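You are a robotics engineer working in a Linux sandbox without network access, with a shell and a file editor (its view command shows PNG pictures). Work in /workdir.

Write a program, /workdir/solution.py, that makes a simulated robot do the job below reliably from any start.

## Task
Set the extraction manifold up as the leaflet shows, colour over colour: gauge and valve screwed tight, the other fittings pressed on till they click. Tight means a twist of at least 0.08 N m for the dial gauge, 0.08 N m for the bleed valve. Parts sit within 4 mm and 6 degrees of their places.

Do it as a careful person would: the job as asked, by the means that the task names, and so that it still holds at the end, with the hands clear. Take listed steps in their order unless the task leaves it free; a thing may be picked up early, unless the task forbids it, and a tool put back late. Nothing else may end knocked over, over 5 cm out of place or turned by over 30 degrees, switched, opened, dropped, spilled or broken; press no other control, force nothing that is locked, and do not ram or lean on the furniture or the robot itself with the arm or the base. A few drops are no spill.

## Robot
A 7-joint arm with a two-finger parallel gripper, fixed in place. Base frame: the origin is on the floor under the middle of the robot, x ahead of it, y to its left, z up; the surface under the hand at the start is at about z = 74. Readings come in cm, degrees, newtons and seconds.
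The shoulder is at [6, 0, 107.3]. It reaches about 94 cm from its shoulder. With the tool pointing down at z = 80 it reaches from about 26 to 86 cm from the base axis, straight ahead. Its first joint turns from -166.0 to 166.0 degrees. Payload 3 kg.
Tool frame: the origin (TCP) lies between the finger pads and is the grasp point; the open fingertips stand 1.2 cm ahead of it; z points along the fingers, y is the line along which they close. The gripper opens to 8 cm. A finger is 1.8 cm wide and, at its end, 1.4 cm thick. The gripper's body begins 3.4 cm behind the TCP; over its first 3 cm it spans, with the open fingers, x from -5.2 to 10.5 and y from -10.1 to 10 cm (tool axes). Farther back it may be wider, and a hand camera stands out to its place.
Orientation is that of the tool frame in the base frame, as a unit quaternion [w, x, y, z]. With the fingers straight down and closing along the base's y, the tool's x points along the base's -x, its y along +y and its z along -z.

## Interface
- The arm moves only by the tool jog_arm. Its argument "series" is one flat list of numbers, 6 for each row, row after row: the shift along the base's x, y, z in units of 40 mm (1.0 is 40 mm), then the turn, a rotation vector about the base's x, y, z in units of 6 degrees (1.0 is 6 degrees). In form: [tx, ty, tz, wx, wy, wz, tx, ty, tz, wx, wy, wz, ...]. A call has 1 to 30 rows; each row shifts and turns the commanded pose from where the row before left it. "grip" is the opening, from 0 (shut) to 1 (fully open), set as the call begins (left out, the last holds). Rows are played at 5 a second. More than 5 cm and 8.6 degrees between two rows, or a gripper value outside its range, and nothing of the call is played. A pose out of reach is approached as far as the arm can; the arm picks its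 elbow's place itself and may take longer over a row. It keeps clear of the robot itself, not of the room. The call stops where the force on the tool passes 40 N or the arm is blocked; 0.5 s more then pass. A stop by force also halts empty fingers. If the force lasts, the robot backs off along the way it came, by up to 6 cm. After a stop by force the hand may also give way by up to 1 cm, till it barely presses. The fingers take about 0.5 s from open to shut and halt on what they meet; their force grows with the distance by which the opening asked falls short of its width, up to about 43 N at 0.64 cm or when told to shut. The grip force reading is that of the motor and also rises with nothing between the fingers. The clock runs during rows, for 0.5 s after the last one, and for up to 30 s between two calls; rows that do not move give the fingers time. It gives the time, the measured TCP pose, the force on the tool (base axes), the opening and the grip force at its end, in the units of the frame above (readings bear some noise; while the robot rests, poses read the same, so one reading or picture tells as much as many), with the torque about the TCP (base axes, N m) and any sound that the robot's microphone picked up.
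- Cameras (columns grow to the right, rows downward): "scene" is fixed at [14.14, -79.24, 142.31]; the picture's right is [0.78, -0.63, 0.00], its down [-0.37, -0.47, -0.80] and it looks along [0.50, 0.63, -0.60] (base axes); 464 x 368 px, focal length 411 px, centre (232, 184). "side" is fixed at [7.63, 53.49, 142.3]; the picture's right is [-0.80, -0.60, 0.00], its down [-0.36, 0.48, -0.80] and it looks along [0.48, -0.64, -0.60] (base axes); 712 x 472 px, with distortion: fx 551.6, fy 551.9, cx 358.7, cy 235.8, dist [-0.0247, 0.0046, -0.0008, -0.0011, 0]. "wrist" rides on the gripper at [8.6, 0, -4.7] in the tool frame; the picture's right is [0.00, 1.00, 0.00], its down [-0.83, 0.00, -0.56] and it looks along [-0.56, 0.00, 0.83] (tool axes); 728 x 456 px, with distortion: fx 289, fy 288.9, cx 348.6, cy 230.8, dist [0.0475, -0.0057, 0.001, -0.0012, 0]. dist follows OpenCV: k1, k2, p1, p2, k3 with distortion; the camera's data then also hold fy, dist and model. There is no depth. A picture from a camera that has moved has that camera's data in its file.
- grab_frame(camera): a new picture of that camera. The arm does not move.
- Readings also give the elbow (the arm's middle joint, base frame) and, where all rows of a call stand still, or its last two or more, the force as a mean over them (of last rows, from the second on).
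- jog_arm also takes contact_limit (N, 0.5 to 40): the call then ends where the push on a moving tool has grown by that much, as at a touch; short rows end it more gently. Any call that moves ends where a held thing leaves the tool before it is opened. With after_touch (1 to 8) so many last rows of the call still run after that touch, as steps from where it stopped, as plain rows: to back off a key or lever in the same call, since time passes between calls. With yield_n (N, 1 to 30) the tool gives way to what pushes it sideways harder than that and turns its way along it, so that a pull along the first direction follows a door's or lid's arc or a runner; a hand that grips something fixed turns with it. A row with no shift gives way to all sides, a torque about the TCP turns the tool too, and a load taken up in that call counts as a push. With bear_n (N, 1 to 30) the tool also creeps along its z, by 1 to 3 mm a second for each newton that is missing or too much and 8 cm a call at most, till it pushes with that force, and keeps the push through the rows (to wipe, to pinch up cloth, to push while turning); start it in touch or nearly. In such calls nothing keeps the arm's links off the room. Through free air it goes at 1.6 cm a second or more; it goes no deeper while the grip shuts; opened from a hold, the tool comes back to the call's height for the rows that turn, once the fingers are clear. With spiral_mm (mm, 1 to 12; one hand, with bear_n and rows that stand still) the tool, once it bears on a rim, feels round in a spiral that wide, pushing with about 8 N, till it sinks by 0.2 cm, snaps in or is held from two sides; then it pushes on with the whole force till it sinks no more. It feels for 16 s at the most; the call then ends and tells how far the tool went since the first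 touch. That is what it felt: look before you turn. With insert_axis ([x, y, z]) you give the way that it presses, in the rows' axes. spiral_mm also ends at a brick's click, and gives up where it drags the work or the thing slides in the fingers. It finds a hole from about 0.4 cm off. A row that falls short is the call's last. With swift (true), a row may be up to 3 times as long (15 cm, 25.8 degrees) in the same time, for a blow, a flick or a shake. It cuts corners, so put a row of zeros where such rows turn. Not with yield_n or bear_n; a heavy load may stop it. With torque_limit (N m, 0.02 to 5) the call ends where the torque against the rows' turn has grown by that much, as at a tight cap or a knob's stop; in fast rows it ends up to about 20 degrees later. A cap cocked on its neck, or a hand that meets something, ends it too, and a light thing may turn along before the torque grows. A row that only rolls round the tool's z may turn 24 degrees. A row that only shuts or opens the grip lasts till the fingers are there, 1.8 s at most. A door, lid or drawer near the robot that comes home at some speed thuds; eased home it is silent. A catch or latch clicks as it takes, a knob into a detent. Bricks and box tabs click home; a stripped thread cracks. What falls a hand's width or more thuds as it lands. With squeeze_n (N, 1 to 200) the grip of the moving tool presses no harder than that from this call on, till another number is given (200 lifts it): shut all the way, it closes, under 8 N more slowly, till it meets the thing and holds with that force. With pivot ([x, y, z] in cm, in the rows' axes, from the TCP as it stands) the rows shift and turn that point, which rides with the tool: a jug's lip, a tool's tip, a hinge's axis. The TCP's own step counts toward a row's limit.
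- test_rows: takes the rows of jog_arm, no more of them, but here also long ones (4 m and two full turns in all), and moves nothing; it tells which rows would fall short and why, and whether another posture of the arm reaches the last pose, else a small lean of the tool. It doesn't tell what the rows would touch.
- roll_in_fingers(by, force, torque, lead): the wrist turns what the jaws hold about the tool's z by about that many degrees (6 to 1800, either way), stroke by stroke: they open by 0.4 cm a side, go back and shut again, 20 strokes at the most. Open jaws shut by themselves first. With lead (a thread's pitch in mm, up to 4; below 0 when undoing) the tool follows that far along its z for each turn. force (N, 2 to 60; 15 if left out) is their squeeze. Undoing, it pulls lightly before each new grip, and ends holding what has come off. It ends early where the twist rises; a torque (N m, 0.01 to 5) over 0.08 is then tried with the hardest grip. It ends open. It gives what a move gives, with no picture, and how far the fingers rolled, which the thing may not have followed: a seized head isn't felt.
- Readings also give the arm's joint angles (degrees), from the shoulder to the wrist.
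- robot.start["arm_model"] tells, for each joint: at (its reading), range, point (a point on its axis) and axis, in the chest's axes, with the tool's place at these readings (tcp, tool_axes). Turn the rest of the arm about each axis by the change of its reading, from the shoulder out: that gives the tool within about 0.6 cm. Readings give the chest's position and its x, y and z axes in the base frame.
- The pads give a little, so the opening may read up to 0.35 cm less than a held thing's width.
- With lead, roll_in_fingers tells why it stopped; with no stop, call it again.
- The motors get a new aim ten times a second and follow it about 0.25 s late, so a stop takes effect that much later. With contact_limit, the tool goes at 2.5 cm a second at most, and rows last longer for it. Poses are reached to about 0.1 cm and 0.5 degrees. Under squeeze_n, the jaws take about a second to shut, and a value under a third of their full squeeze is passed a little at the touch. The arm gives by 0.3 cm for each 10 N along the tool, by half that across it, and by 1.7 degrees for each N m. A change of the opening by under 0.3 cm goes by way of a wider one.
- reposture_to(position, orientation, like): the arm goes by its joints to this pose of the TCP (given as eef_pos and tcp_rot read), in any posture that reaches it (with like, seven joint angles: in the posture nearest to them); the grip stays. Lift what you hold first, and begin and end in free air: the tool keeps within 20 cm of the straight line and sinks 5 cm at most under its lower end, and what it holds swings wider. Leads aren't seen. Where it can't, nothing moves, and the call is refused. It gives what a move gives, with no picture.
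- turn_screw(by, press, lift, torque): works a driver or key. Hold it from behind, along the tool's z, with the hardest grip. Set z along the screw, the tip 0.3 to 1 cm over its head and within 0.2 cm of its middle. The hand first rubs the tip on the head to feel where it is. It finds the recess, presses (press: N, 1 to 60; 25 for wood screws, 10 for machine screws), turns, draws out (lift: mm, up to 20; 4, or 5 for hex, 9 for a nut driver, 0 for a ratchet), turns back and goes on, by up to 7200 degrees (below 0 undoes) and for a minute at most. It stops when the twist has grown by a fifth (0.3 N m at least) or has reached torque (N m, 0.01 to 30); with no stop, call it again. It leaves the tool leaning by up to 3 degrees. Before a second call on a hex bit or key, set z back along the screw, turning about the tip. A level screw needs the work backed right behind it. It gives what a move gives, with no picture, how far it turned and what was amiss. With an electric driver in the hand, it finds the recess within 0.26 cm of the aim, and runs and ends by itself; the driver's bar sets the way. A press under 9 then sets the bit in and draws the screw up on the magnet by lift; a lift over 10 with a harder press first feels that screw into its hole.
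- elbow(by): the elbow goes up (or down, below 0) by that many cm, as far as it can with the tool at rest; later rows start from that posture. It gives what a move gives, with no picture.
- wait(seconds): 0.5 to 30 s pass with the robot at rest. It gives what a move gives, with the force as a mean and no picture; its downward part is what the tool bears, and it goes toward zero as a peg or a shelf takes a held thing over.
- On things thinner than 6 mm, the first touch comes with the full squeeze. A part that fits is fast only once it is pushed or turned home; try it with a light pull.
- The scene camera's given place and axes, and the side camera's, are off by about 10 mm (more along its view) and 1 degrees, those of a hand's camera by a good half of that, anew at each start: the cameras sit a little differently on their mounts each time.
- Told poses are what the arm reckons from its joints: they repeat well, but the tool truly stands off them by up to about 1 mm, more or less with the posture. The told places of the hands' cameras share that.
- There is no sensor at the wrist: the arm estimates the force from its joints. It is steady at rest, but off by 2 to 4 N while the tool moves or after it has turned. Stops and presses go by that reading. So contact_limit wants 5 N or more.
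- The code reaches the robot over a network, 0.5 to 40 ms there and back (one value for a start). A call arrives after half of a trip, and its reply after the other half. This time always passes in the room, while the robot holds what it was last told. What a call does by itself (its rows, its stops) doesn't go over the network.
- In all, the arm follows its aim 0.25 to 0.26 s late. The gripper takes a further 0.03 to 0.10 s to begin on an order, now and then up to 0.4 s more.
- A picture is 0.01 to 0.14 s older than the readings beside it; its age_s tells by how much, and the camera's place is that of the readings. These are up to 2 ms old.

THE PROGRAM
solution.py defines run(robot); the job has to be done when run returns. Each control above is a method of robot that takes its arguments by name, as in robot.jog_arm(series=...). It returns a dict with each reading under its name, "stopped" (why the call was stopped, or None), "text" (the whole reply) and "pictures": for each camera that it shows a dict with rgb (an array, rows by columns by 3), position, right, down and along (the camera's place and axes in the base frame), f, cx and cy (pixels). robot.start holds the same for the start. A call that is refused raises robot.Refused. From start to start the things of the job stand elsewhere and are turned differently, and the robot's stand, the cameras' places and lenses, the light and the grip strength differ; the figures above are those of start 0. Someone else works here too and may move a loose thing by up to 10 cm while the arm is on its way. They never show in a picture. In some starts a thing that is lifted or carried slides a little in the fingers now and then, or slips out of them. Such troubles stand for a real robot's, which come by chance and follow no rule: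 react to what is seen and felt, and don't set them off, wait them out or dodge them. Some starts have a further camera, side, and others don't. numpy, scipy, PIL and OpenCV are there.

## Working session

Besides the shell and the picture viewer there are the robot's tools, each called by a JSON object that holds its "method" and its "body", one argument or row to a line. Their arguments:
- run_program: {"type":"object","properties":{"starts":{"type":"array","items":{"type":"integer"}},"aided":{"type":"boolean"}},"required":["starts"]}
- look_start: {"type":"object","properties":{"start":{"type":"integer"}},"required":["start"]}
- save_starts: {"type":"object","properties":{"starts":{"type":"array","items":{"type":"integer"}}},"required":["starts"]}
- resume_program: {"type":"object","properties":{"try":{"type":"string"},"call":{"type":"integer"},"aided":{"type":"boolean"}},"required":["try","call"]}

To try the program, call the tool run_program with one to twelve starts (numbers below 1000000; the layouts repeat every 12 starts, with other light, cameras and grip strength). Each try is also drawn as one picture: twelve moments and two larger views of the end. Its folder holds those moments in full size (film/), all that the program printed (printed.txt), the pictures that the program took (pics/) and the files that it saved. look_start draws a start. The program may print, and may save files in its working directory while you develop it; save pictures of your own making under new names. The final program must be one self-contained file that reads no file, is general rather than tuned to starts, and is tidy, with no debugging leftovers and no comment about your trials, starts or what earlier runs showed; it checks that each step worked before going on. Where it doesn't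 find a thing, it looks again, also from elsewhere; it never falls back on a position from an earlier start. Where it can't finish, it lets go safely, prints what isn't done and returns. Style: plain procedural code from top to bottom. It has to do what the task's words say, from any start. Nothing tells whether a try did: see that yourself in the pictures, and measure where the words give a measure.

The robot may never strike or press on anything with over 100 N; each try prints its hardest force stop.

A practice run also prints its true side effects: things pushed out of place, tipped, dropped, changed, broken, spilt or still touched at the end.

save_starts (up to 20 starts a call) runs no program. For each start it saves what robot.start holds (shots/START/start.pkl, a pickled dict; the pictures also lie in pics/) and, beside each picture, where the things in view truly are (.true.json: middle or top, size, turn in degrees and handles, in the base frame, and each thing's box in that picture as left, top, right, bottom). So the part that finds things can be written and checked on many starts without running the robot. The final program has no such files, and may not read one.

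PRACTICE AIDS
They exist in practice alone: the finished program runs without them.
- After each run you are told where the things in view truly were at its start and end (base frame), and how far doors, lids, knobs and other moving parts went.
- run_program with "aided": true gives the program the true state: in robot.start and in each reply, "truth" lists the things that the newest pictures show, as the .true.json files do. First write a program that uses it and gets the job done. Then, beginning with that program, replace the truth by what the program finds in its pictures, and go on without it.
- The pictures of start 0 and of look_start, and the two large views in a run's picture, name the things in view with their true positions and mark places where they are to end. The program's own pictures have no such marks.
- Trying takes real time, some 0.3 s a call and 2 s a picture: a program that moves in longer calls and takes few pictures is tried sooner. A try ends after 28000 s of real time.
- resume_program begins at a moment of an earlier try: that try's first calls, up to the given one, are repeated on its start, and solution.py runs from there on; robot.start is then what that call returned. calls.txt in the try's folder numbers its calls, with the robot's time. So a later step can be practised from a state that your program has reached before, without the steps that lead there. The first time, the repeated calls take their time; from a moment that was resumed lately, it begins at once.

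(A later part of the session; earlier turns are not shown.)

View /workdir/v/wrist0.png

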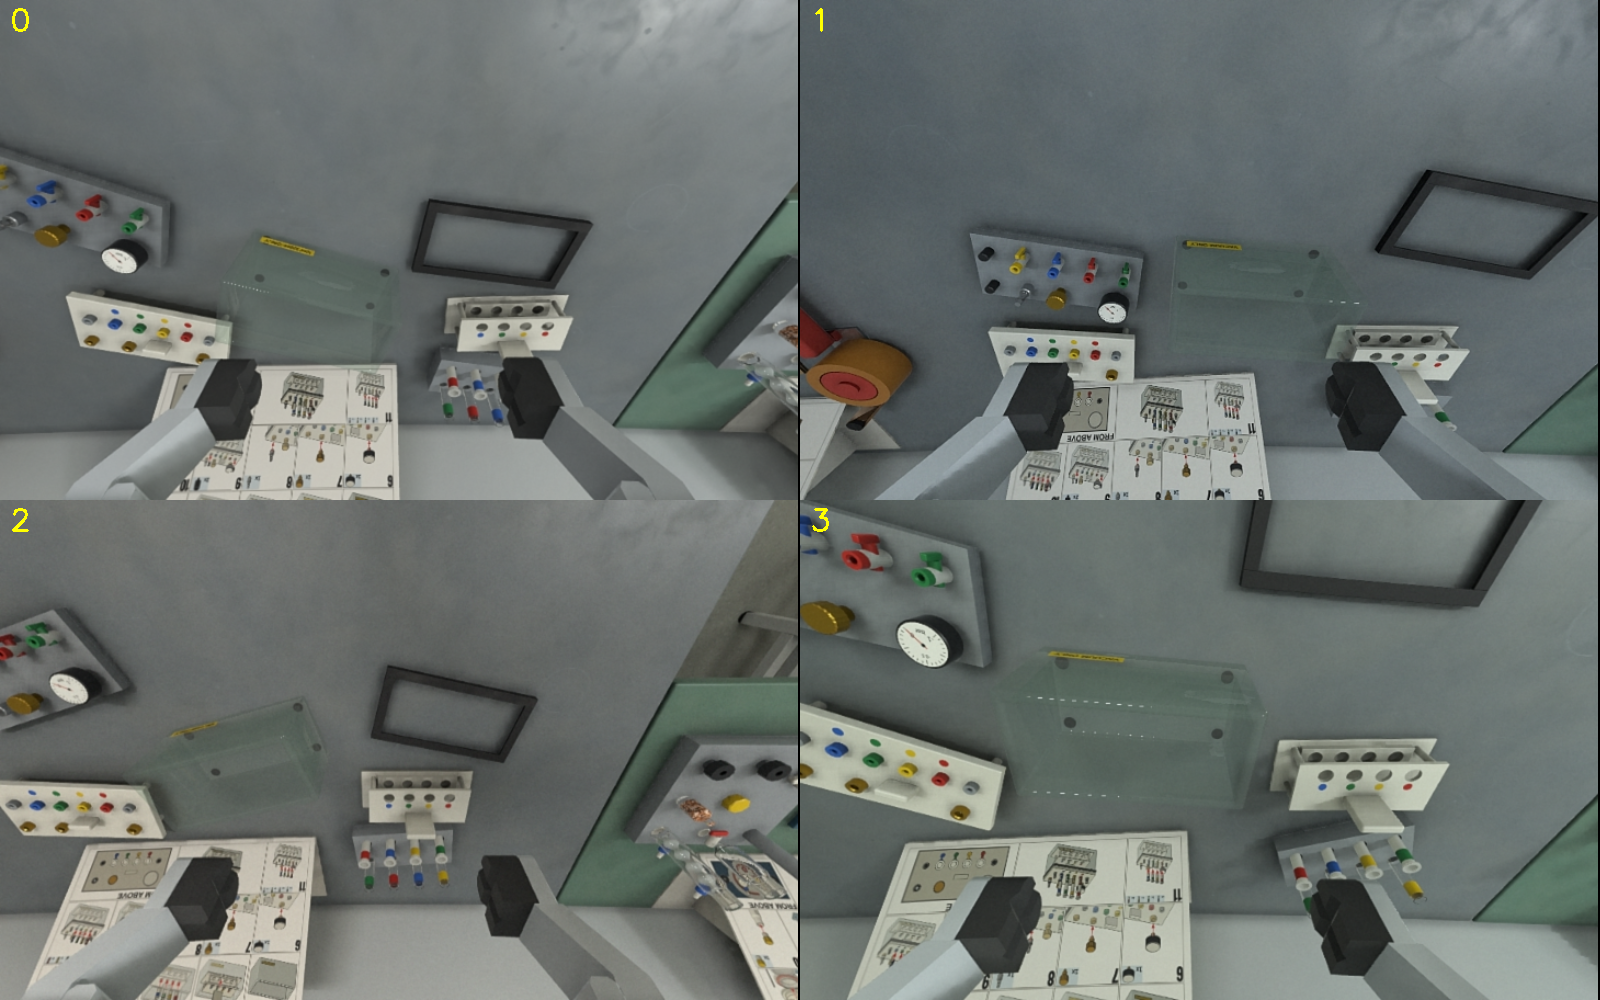

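View /workdir/v/side1.png

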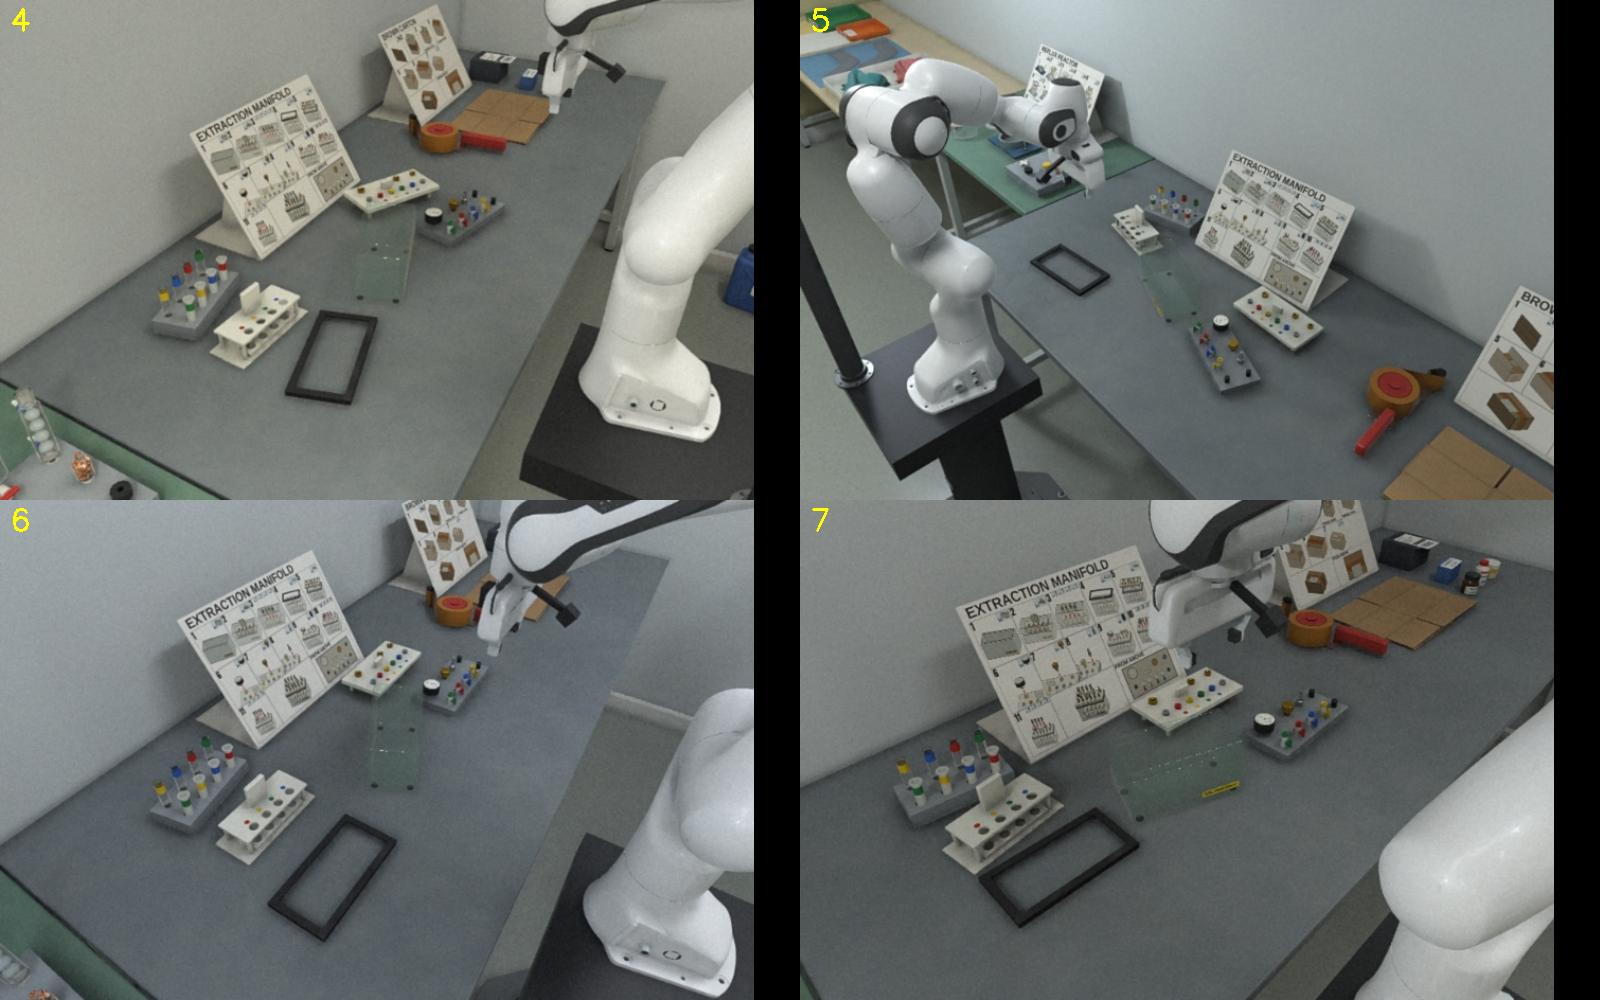

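View /workdir/v/scene2.png

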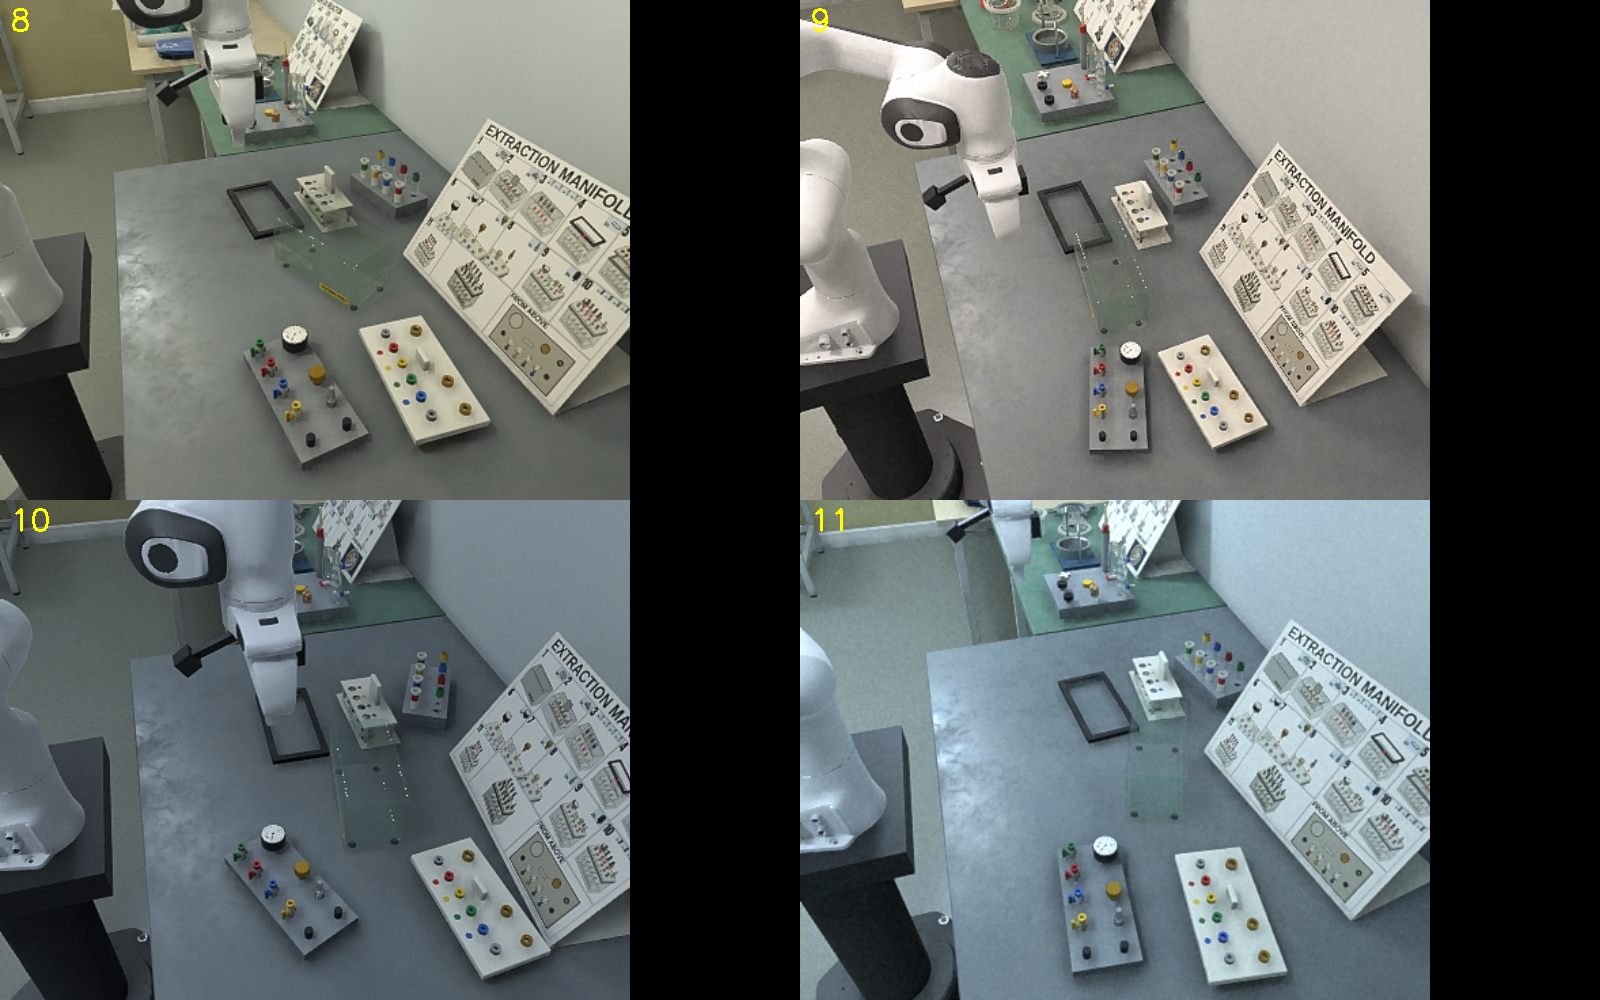

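```bash
cd /workdir; mkdir -p dev; cat > dev/base.py <<'EOF'
import numpy as np, cv2, pickle, json
from scipy.spatial.transform import Rotation as Rot

class S: pass
def rot_of(q): return Rot.from_quat([q[1],q[2],q[3],q[0]]).as_matrix()
def Rz(d): return Rot.from_euler('z',d,degrees=True).as_matrix()
def Ry(d): return Rot.from_euler('y',d,degrees=True).as_matrix()
def Rx(d): return Rot.from_euler('x',d,degrees=True).as_matrix()
DOWN=np.diag([-1.,1,-1])
CAM=np.array([8.6,0,-4.7])
def init(robot):
    S.robot=robot; note(robot.start)
def note(r):
    S.r=r; S.p=np.array(r['eef_pos'],float); S.R=rot_of(r['tcp_rot']); return r
def rows(p0,R0,p,R,step=4.5,turn=8.0):
    d=np.array(p)-p0; w=Rot.from_matrix(R@R0.T).as_rotvec(degrees=True)
    n=int(max(1,np.ceil(np.linalg.norm(d)/step),np.ceil(np.linalg.norm(w)/turn)))
    return [list(d/4/n)+list(w/6/n)]*n
def go(p,R,step=4.5,**k):
    rs=rows(S.p,S.R,p,R,step)
    for i in range(0,len(rs),30):
        r=note(S.robot.jog_arm(series=[float(v) for row in rs[i:i+30] for v in row],**k))
        if r['stopped']: print('stopped',r['stopped']); break
    return r
def snap(cam='wrist'):
    r=S.robot.grab_frame(camera=cam); return r
EOF
cat dev/base.py > solution.py; cat >> solution.py <<'EOF'
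def run(robot):
    init(robot)
    print(json.dumps(robot.start['truth']))
    def view(cam,R):
        r=go(np.array(cam)-R@CAM,R); print(r['text']); print(list(r.keys()), list(r['pictures'].keys()))
        r=snap(); print(r['text']); print(json.dumps(r.get('truth')))
    R=Ry(-25)@DOWN
    view([58,-14,106],R)
    view([68,-5,105],R)
    view([68,-22,105],R)
    R=Ry(-15)@DOWN
    view([66,-22,101],R)
    view([66,-6,101],R)
EOF
```

```text
(no output)
```

{"method": "run_program", "body": {
  "starts": [0],
  "aided": true
}}

```text
start 0: the program ran to its end; ended at 7 s after 10 calls; force stops 0; side effects: none; picture: runs/003_start0/film.png
truly, at the start (base frame, cm): manifold tank middle [61.6, -10.0, 79.7], turned -110.0 degrees; collection rack middle [69.9, 18.8, 78.9], turned -88.0 degrees; tank gasket middle [56.4, 15.0, 74.5], turned -99.0 degrees; manifold lid middle [70.5, -36.2, 77.0], turned -108.0 degrees; red banded tube middle [85.6, 14.4, 78.9], turned -101.0 degrees; yellow banded tube middle [87.2, 23.1, 78.9], turned -101.0 degrees; green banded tube middle [84.8, 10.1, 78.9], turned -101.0 degrees; blue banded tube middle [86.4, 18.8, 78.9], turned -101.0 degrees; dial gauge middle [55.3, -33.6, 77.1], turned -113.0 degrees; bleed valve middle [52.3, -40.8, 76.9], turned -113.0 degrees; hose nipple middle [50.6, -44.8, 77.4], turned -113.0 degrees; port stopper middle [43.9, -46.8, 76.5], turned -113.0 degrees; port stopper middle [48.9, -48.9, 76.5], turned -113.0 degrees; red stopcock middle [48.6, -34.5, 77.2], turned -113.0 degrees; yellow stopcock middle [45.2, -42.6, 77.2], turned -113.0 degrees; green stopcock middle [50.3, -30.4, 77.2], turned -113.0 degrees
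truly, at the end (base frame, cm): manifold tank middle [61.6, -10.0, 79.7], turned -110.0 degrees; collection rack middle [69.9, 18.8, 78.9], turned -88.0 degrees; tank gasket middle [56.4, 15.0, 74.5], turned -99.0 degrees; manifold lid middle [70.5, -36.2, 77.0], turned -108.0 degrees; red banded tube middle [85.6, 14.4, 78.9], turned -101.0 degrees; yellow banded tube middle [87.2, 23.1, 78.9], turned -101.0 degrees; green banded tube middle [84.8, 10.1, 78.9], turned -101.0 degrees; blue banded tube middle [86.4, 18.8, 78.9], turned -101.0 degrees; dial gauge middle [55.3, -33.6, 77.1], turned -113.0 degrees; bleed valve middle [52.3, -40.8, 76.9], turned -113.0 degrees; hose nipple middle [50.6, -44.8, 77.4], turned -113.0 degrees; port stopper middle [43.9, -46.8, 76.5], turned -113.0 degrees; port stopper middle [48.9, -48.9, 76.5], turned -113.0 degrees; red stopcock middle [48.6, -34.5, 77.2], turned -113.0 degrees; yellow stopcock middle [45.2, -42.6, 77.2], turned -113.0 degrees; green stopcock middle [50.3, -30.4, 77.2], turned -113.0 degrees
hest axes: [[1.0, 0.0, 0.0], [0.0, 1.0, 0.0], [0.0, 0.0, 1.0]]
['stopped', 'text', 'time', 'eef_pos', 'tcp_rot', 'contact_force', 'moment', 'grip_width', 'grasp_force', 'joint angles', 'elbow', "joints allow a turn about the tool's z of", 'chest position', 'chest axes', 'truth', 'pictures'] []
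taken
[{"name": "manifold tank", "centre": [61.6, -10.0, 79.7], "size": [21.0, 10.5, 11.5], "yaw": -110.0, "tilt": 0, "foot_top_z": [74.0, 85.5]}, {"name": "collection rack", "centre": [69.9, 18.8, 78.9], "size": [18.7, 8.2, 9.8], "yaw": -88.0, "tilt": 0, "foot_top_z": [74.0, 83.8]}, {"name": "tank gasket", "centre": [56.4, 15.0, 74.5], "size": [21.8, 11.3, 1.1], "yaw": -99.0, "tilt": 0, "foot_top_z": [74.0, 75.1]}, {"name": "manifold lid", "centre": [70.5, -36.2, 77.0], "size": [21.4, 10.9, 6.0], "yaw": -108.0, "tilt": 0, "foot_top_z": [74.0, 80.0]}, {"name": "red banded tube", "centre": [85.6, 14.4, 78.9], "size": [1.6, 1.6, 8.6], "yaw": -101.0, "tilt": 0, "foot_top_z": [74.6, 83.2]}, {"name": "yellow banded tube", "centre": [87.2, 23.1, 78.9], "size": [1.6, 1.6, 8.6], "yaw": -101.0, "tilt": 0, "foot_top_z": [74.6, 83.2]}, {"name": "green banded tube", "centre": [84.8, 10.1, 78.9], "size": [1.6, 1.6, 8.6], "yaw": -101.0, "tilt": 0, "foot_top_z": [74.6, 83.2]}, {"name": "blue banded tube", "centre": [86.4, 18.8, 78.9], "size": [1.6, 1.6, 8.6], "yaw": -101.0, "tilt": 0, "foot_top_z": [74.6, 83.2]}, {"name": "dial gauge", "centre": [55.3, -33.6, 77.1], "size": [4.1, 4.1, 3.8], "yaw": -113.0, "tilt": 0, "foot_top_z": [75.2, 79.0]}, {"name": "bleed valve", "centre": [52.3, -40.8, 76.9], "size": [2.4, 2.4, 3.4], "yaw": -113.0, "tilt": 0, "foot_top_z": [75.2, 78.6]}, {"name": "hose nipple", "centre": [50.6, -44.8, 77.4], "size": [1.5, 1.5, 4.4], "yaw": -113.0, "tilt": 0, "foot_top_z": [75.3, 79.6]}, {"name": "port stopper", "centre": [43.9, -46.8, 76.5], "size": [1.2, 1.2, 2.4], "yaw": -113.0, "tilt": 0, "foot_top_z": [75.3, 77.7]}, {"name": "port stopper", "centre": [48.9, -48.9, 76.5], "size": [1.2, 1.2, 2.4], "yaw": -113.0, "tilt": 0, "foot_top_z": [75.3, 77.7]}, {"name":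 "red stopcock", "centre": [48.6, -34.5, 77.2], "size": [1.2, 2.4, 3.8], "yaw": -113.0, "tilt": 0, "foot_top_z": [75.3, 79.1]}, {"name": "yellow stopcock", "centre": [45.2, -42.6, 77.2], "size": [1.2, 2.4, 3.8], "yaw": -113.0, "tilt": 0, "foot_top_z": [75.3, 79.1]}, {"name": "green stopcock", "centre": [50.3, -30.4, 77.2], "size": [1.2, 2.4, 3.8], "yaw": -113.0, "tilt": 0, "foot_top_z": [75.3, 79.1]}]
```

```bash
cd /workdir; ls runs/003_start0 runs/003_start0/*; cat runs/003_start0/calls.txt; grep -v '^\[{' runs/003_start0/printed.txt | head -30; python3 -c "
import cv2,numpy as np,glob
fs=sorted(glob.glob('runs/003_start0/pics/*wrist.png')); print(fs)
for i,f in enumerate(fs):
    im=cv2.imread(f)[::-1,::-1]; cv2.imwrite(f'v/l{i}.png',cv2.resize(im,None,fx=2,fy=2,interpolation=cv2.INTER_CUBIC))
"
```

```text
runs/003_start0/calls.txt
runs/003_start0/film.png
runs/003_start0/printed.txt
runs/003_start0/solution.py

runs/003_start0:
calls.txt
film
film.png
pics
printed.txt
solution.py

runs/003_start0/film:
00_0s.png
01_0s.png
02_0s.png
03_6s.png
04_6s.png
05_6s.png
06_6s.png
07_6s.png
08_6s.png
09_7s.png
10_7s.png
11_7s.png

runs/003_start0/pics:
000_scene.json
000_scene.png
000_side.json
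000_side.png
000_wrist.json
000_wrist.png
002_wrist.json
002_wrist.png
004_wrist.json
004_wrist.png
006_wrist.json
006_wrist.png
009_wrist.json
009_wrist.png
011_wrist.json
011_wrist.png
1 2.0 s jog_arm
2 2.0 s grab_frame
3 3.4 s jog_arm
4 3.4 s grab_frame
5 4.7 s jog_arm
6 4.7 s grab_frame
7 5.8 s jog_arm
8 5.8 s grab_frame
9 7.2 s jog_arm
10 7.2 s grab_frame
time: 2.0
eef_pos: [67.77, -14.05, 105.34]
tcp_rot: [0.215, 0.001, 0.977, 0.001]
contact_force: [-0.7, -2.4, 0.4]
moment: [0.11, -0.07, -0.01]
grip_width: 8.01
grasp_force: 0.2
joint angles: [-2.9, 6.3, -10.4, 121.7, 14.0, 28.6, -23.9]
elbow: [17.42, -2.1, 137.78]
joints allow a turn about the tool's z of: [140.0, -190.0]
chest position: [-0.01, 0.01, 107.32]
chest axes: [[1.0, 0.0, 0.0], [0.0, 1.0, 0.0], [0.0, 0.0, 1.0]]
['stopped', 'text', 'time', 'eef_pos', 'tcp_rot', 'contact_force', 'moment', 'grip_width', 'grasp_force', 'joint angles', 'elbow', "joints allow a turn about the tool's z of", 'chest position', 'chest axes', 'truth', 'pictures'] []
taken
time: 3.4
eef_pos: [77.77, -4.89, 104.42]
tcp_rot: [0.216, 0.002, 0.976, 0.0]
contact_force: [-0.6, -1.7, 0.3]
moment: [0.07, 0.24, 0.07]
grip_width: 8.01
grasp_force: 0.0
joint angles: [3.8, 20.7, -8.5, 103.2, 8.4, 31.7, -9.5]
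elbow: [24.78, -0.0, 134.01]
joints allow a turn about the tool's z of: [150.0, -230.0]
chest position: [-0.01, 0.01, 107.32]
chest axes: [[1.0, 0.0, 0.0], [0.0, 1.0, 0.0], [0.0, 0.0, 1.0]]
['stopped', 'text', 'time', 'eef_pos', 'tcp_rot', 'contact_force', 'moment', 'grip_width', 'grasp_force', 'joint angles', 'elbow', "joints allow a turn about the tool's z of", 'chest position', 'chest axes', 'truth', 'pictures'] []
taken
time: 4.7
eef_pos: [77.81, -22.05, 104.31]
['runs/003_start0/pics/000_wrist.png', 'runs/003_start0/pics/002_wrist.png', 'runs/003_start0/pics/004_wrist.png', 'runs/003_start0/pics/006_wrist.png', 'runs/003_start0/pics/009_wrist.png', 'runs/003_start0/pics/011_wrist.png']
```

View /workdir/v/l2.png

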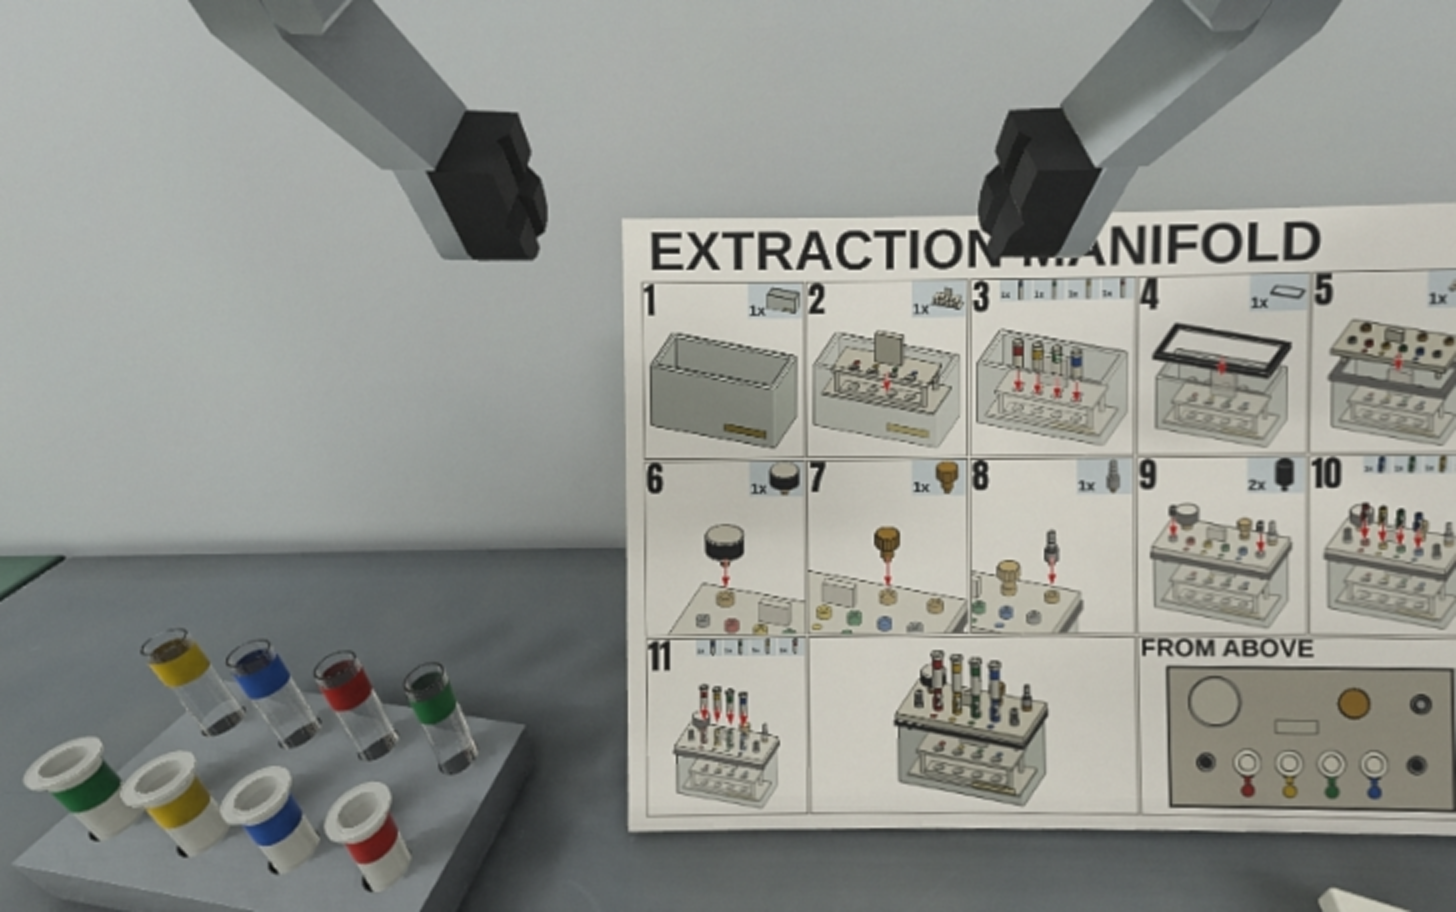

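View /workdir/v/l4.png

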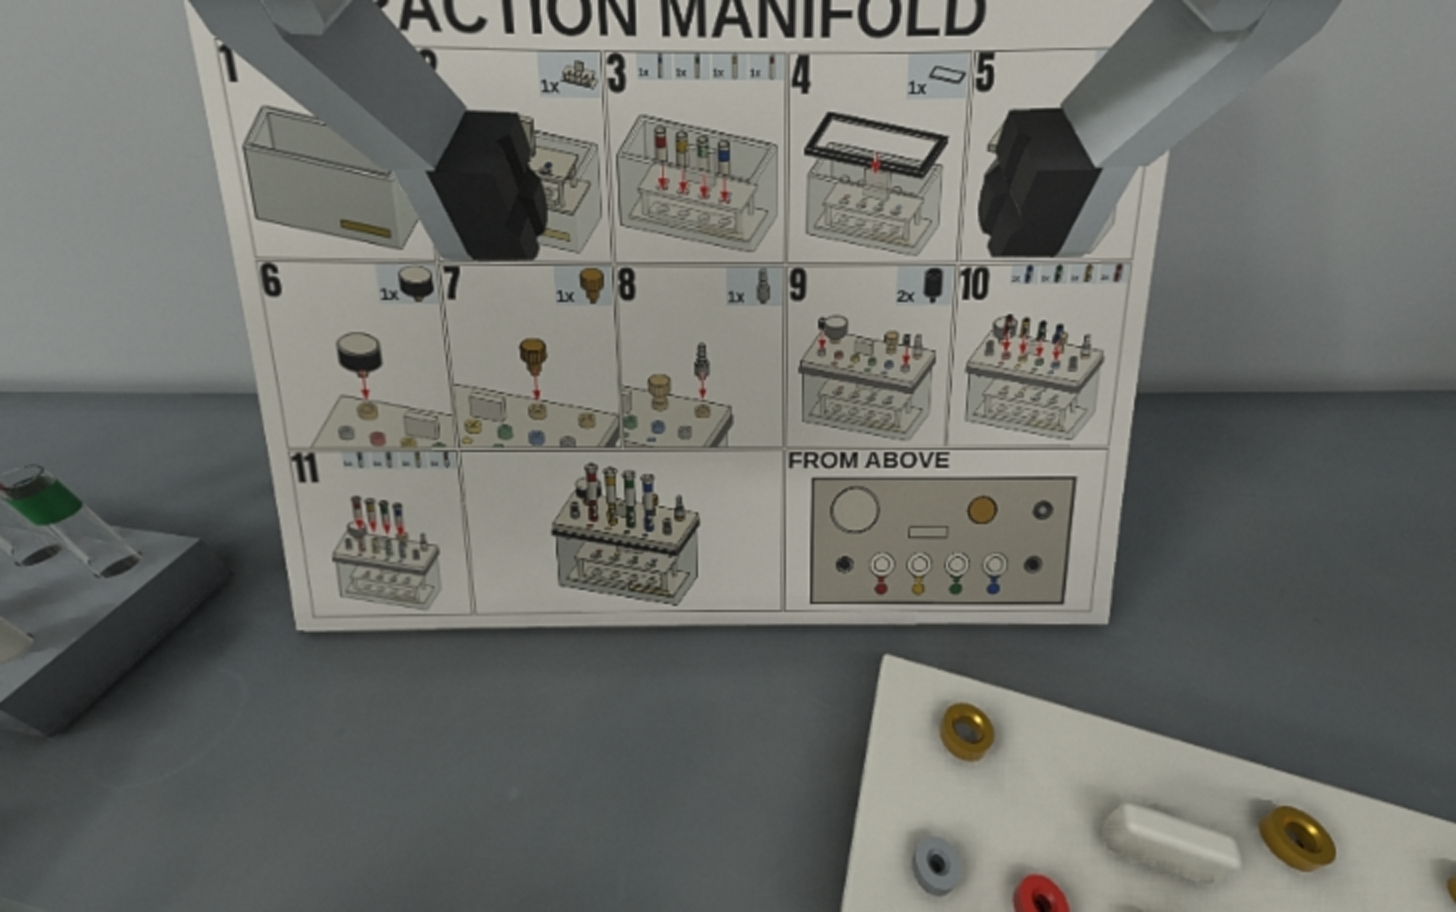

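```bash
cd /workdir; cat dev/base.py > solution.py; cat >> solution.py <<'EOF'
def run(robot):
    init(robot)
    log=[]
    def view(name,target,dist,tilt,az,via=True):
        R=Rz(az)@Ry(tilt)@DOWN
        along=R@np.array([-0.5,0,0.866])
        along=R@(Ry(-6)@np.array([-0.56,0,0.83]))
        along=R@np.array([-0.47,0,0.883])
        cam=np.array(target)-dist*along
        p=cam-R@CAM
        if via:
            if S.p[2]<98: go([S.p[0],S.p[1],98],S.R)
            go([p[0],p[1],max(98,p[2])],R)
        r=go(p,R)
        r=snap(); print(name,p.round(1),S.p,S.r['joint angles'])
        pic=r['pictures']['wrist']
        log.append(dict(name=name,p=S.p,R=S.R,pic=pic,q=S.r['joint angles']))
    view('lid_top',[70.5,-36.2,77],17,25,-18)
    view('lid_a',[70.5,-36.2,77],17,0,-18)
    view('lid_b',[70.5,-36.2,77],22,-25,-18)
    view('lid_c',[70.5,-36.2,77],22,-25,42)
    view('lid_d',[70.5,-36.2,77],20,-10,-78)
    view('fit_top',[49,-39,77],17,25,-23)
    view('fit_a',[50,-34,77],14,0,-23)
    view('fit_b',[47,-44,77],14,0,-23)
    view('fit_c',[50,-34,77],15,-25,-23)
    view('fit_d',[47,-44,77],15,-25,-23)
    view('fit_e',[50,-33,77],15,-25,-100)
    view('fit_f',[47,-44,77],15,-25,60)
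    view('tank_top',[61.6,-10,85],18,25,-20)
    view('tank_a',[61.6,-10,82],20,0,-20)
    view('tank_b',[61.6,-10,80],26,-25,-20)
    view('tank_c',[61.6,-10,82],22,0,60)
    view('gas_top',[56.4,15,75],18,25,-9)
    view('gas_a',[56.4,15,75],16,0,-9)
    view('gas_b',[53,20,75],14,-15,-30)
    view('rack_top',[69.9,18.8,80],17,25,2)
    view('rack_a',[69.9,18.8,80],17,0,2)
    view('rack_b',[69.9,18.8,79],20,-30,2)
    view('rack_c',[69.9,18.8,79],20,-25,-60)
    view('tube_top',[83,17,81],17,15,-11)
    view('tube_a',[83,17,81],16,-5,-11)
    view('tube_b',[83,17,81],16,-20,-11)
    view('tube_c',[83,17,81],18,-20,-70)
    pickle.dump(log,open('views.pkl','wb'))
EOF
```

```text
(no output)
```

{"method": "run_program", "body": {
  "starts": [0]
}}

```text
start 0: the program ran to its end; ended at 107 s after 106 calls; force stops 0; side effects: none; picture: runs/004_start0/film.png
truly, at the start (base frame, cm): manifold tank middle [61.6, -10.0, 79.7], turned -110.0 degrees; collection rack middle [69.9, 18.8, 78.9], turned -88.0 degrees; tank gasket middle [56.4, 15.0, 74.5], turned -99.0 degrees; manifold lid middle [70.5, -36.2, 77.0], turned -108.0 degrees; red banded tube middle [85.6, 14.4, 78.9], turned -101.0 degrees; yellow banded tube middle [87.2, 23.1, 78.9], turned -101.0 degrees; green banded tube middle [84.8, 10.1, 78.9], turned -101.0 degrees; blue banded tube middle [86.4, 18.8, 78.9], turned -101.0 degrees; dial gauge middle [55.3, -33.6, 77.1], turned -113.0 degrees; bleed valve middle [52.3, -40.8, 76.9], turned -113.0 degrees; hose nipple middle [50.6, -44.8, 77.4], turned -113.0 degrees; port stopper middle [43.9, -46.8, 76.5], turned -113.0 degrees; port stopper middle [48.9, -48.9, 76.5], turned -113.0 degrees; red stopcock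 middle [48.6, -34.5, 77.2], turned -113.0 degrees; yellow stopcock middle [45.2, -42.6, 77.2], turned -113.0 degrees; green stopcock middle [50.3, -30.4, 77.2], turned -113.0 degrees
truly, at the end (base frame, cm): manifold tank middle [61.6, -10.0, 79.7], turned -110.0 degrees; collection rack middle [69.9, 18.8, 78.9], turned -88.0 degrees; tank gasket middle [56.4, 15.0, 74.5], turned -99.0 degrees; manifold lid middle [70.5, -36.2, 77.0], turned -108.0 degrees; red banded tube middle [85.6, 14.4, 78.9], turned -101.0 degrees; yellow banded tube middle [87.2, 23.1, 78.9], turned -101.0 degrees; green banded tube middle [84.8, 10.1, 78.9], turned -101.0 degrees; blue banded tube middle [86.4, 18.8, 78.9], turned -101.0 degrees; dial gauge middle [55.3, -33.6, 77.1], turned -113.0 degrees; bleed valve middle [52.3, -40.8, 76.9], turned -113.0 degrees; hose nipple middle [50.6, -44.8, 77.4], turned -113.0 degrees; port stopper middle [43.9, -46.8, 76.5], turned -113.0 degrees; port stopper middle [48.9, -48.9, 76.5], turned -113.0 degrees; red stopcock middle [48.6, -34.5, 77.2], turned -113.0 degrees; yellow stopcock middle [45.2, -42.6, 77.2], turned -113.0 degrees; green stopcock middle [50.3, -30.4, 77.2], turned -113.0 degrees
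lid_top [ 75.2 -37.7  86.1] [ 69.76 -32.01  99.01] [-22.2, 64.8, -12.6, 25.9, 7.3, 110.6, -13.2]
lid_a [ 71.1 -36.4  87.3] [ 71.05 -36.4   87.37] [-25.0, 48.5, -6.0, 74.9, 5.5, 56.8, -13.6]
lid_b [ 63.1 -33.8  89.6] [ 63.12 -33.85  89.58] [-31.1, 26.5, 1.8, 118.4, 20.5, 11.7, -30.6]
lid_c [ 64.7 -41.4  89.6] [ 64.83 -41.49  89.83] [-49.8, 40.7, 12.4, 88.1, 22.4, 50.6, -96.8]
lid_d [ 69.9 -33.2  89.6] [ 69.87 -33.16  89.6 ] [-9.1, 40.1, -20.4, 91.2, 7.1, 44.6, 48.9]
fit_top [ 53.5 -40.9  86.1] [ 53.57 -40.96  86.07] [-28.3, 43.7, -13.5, 84.0, 2.1, 77.4, -17.8]
fit_a [ 51.9 -34.8  84.7] [ 51.88 -34.91  84.78] [-26.0, 24.8, -11.1, 121.5, 9.1, 34.5, -20.7]
fit_b [ 48.9 -44.8  84.7] [ 48.78 -44.77  84.68] [-32.5, 30.8, -14.1, 112.0, 10.8, 38.2, -30.1]
fit_c [ 48.  -33.1  85.4] [ 47.98 -33.2   85.45] [-36.1, 18.5, 5.6, 136.3, 70.9, 2.0, -79.0]
fit_d [ 45.  -43.1  85.4] [ 44.98 -43.09  85.46] [-39.7, 22.7, -3.7, 128.5, 64.5, 10.8, -81.8]
fit_e [ 50.4 -30.8  85.4] [ 50.34 -30.79  85.42] [-6.8, 20.1, -25.5, 133.0, -38.5, 24.3, 104.1]
fit_f [ 45.9 -45.9  85.4] [ 45.92 -45.92  85.37] [-42.4, 33.6, -13.4, 104.3, 35.7, 59.4, -137.4]
tank_top [ 66.2 -11.7  95.1] [ 66.13 -11.7   95.08] [-0.6, 34.5, -14.9, 85.4, 11.0, 86.3, 2.0]
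tank_a [60.8 -9.7 95. ] [60.87 -9.7  94.91] [5.9, 11.1, -16.2, 124.0, 4.3, 45.6, 6.8]
tank_b [51.3 -6.2 95. ] [51.27 -6.22 94.95] [-4.1, -8.6, -8.3, 157.8, -34.1, 7.5, 40.3]
tank_c [ 60.7 -11.5  96.7] [ 60.74 -11.51  96.7 ] [16.8, 10.5, -29.3, 123.1, 6.7, 47.8, -76.5]
gas_top [61.2 14.2 85.1] [61.28 14.23 85.13] [33.6, 36.5, -24.9, 101.2, 23.8, 71.5, 6.2]
gas_a [57.5 14.8 84.4] [57.38 14.75 84.47] [41.8, 21.6, -24.6, 130.1, 17.9, 31.3, 12.6]
gas_b [53.  20.  82.9] [53.03 19.96 82.88] [49.3, 19.9, -24.8, 139.9, -17.2, 14.2, 72.8]
rack_top [74.8 19.  89.1] [74.67 18.91 89.07] [16.8, 74.6, -13.1, 22.6, 17.0, 108.0, 10.1]
rack_a [70.5 18.8 90.3] [70.52 18.85 90.35] [32.8, 33.7, -19.0, 98.0, 13.6, 50.4, 6.3]
rack_b [62.7 18.5 89.8] [62.78 18.57 89.88] [45.9, 20.7, -29.0, 135.0, -15.5, -2.0, 34.9]
rack_c [66.8 24.2 90.4] [66.76 24.3  90.38] [61.8, 36.5, -39.4, 105.2, -4.1, 44.1, 91.3]
tube_top [86.2 16.4 90.8] [81.29 18.24 97.67] [17.9, 66.5, -16.1, 26.5, 14.9, 94.1, 33.2]
tube_a [83.2 17.  90.5] [83.31 16.9  90.59] [20.0, 54.6, -12.3, 61.0, 9.3, 60.6, 20.2]
tube_b [80.8 17.4 90.2] [80.82 17.52 90.27] [27.4, 43.1, -16.1, 88.0, 2.8, 32.0, 25.7]
tube_c [81.7 20.5 91.6] [81.78 20.52 91.55] [35.2, 59.0, -28.8, 57.2, 4.8, 66.9, 87.6]
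```

```bash
cd /workdir; cat > dev/mos.py <<'EOF'
import cv2, numpy as np, pickle, sys
def mosaic(ims,fn,cols=2,labels=None):
    out=[]
    for i,im in enumerate(ims):
        im=np.ascontiguousarray(im)
        if labels: cv2.putText(im,str(labels[i]),(5,20),0,0.6,(0,255,255),1)
        out.append(im)
    while len(out)%cols: out.append(np.zeros_like(out[0]))
    cv2.imwrite(fn,np.vstack([np.hstack(out[i:i+cols]) for i in range(0,len(out),cols)]))
EOF
python3 -c "
import sys; sys.path.insert(0,'dev')
from mos import *
L=pickle.load(open('runs/004_start0/views.pkl','rb'))
for g in ['lid','fit','tank','gas','rack','tube']:
    V=[v for v in L if v['name'].startswith(g)]
    mosaic([v['pic']['rgb'][::-1,::-1,::-1] for v in V],f'v/{g}.png',2,[v['name'] for v in V])
"
```

```text
(no output)
```

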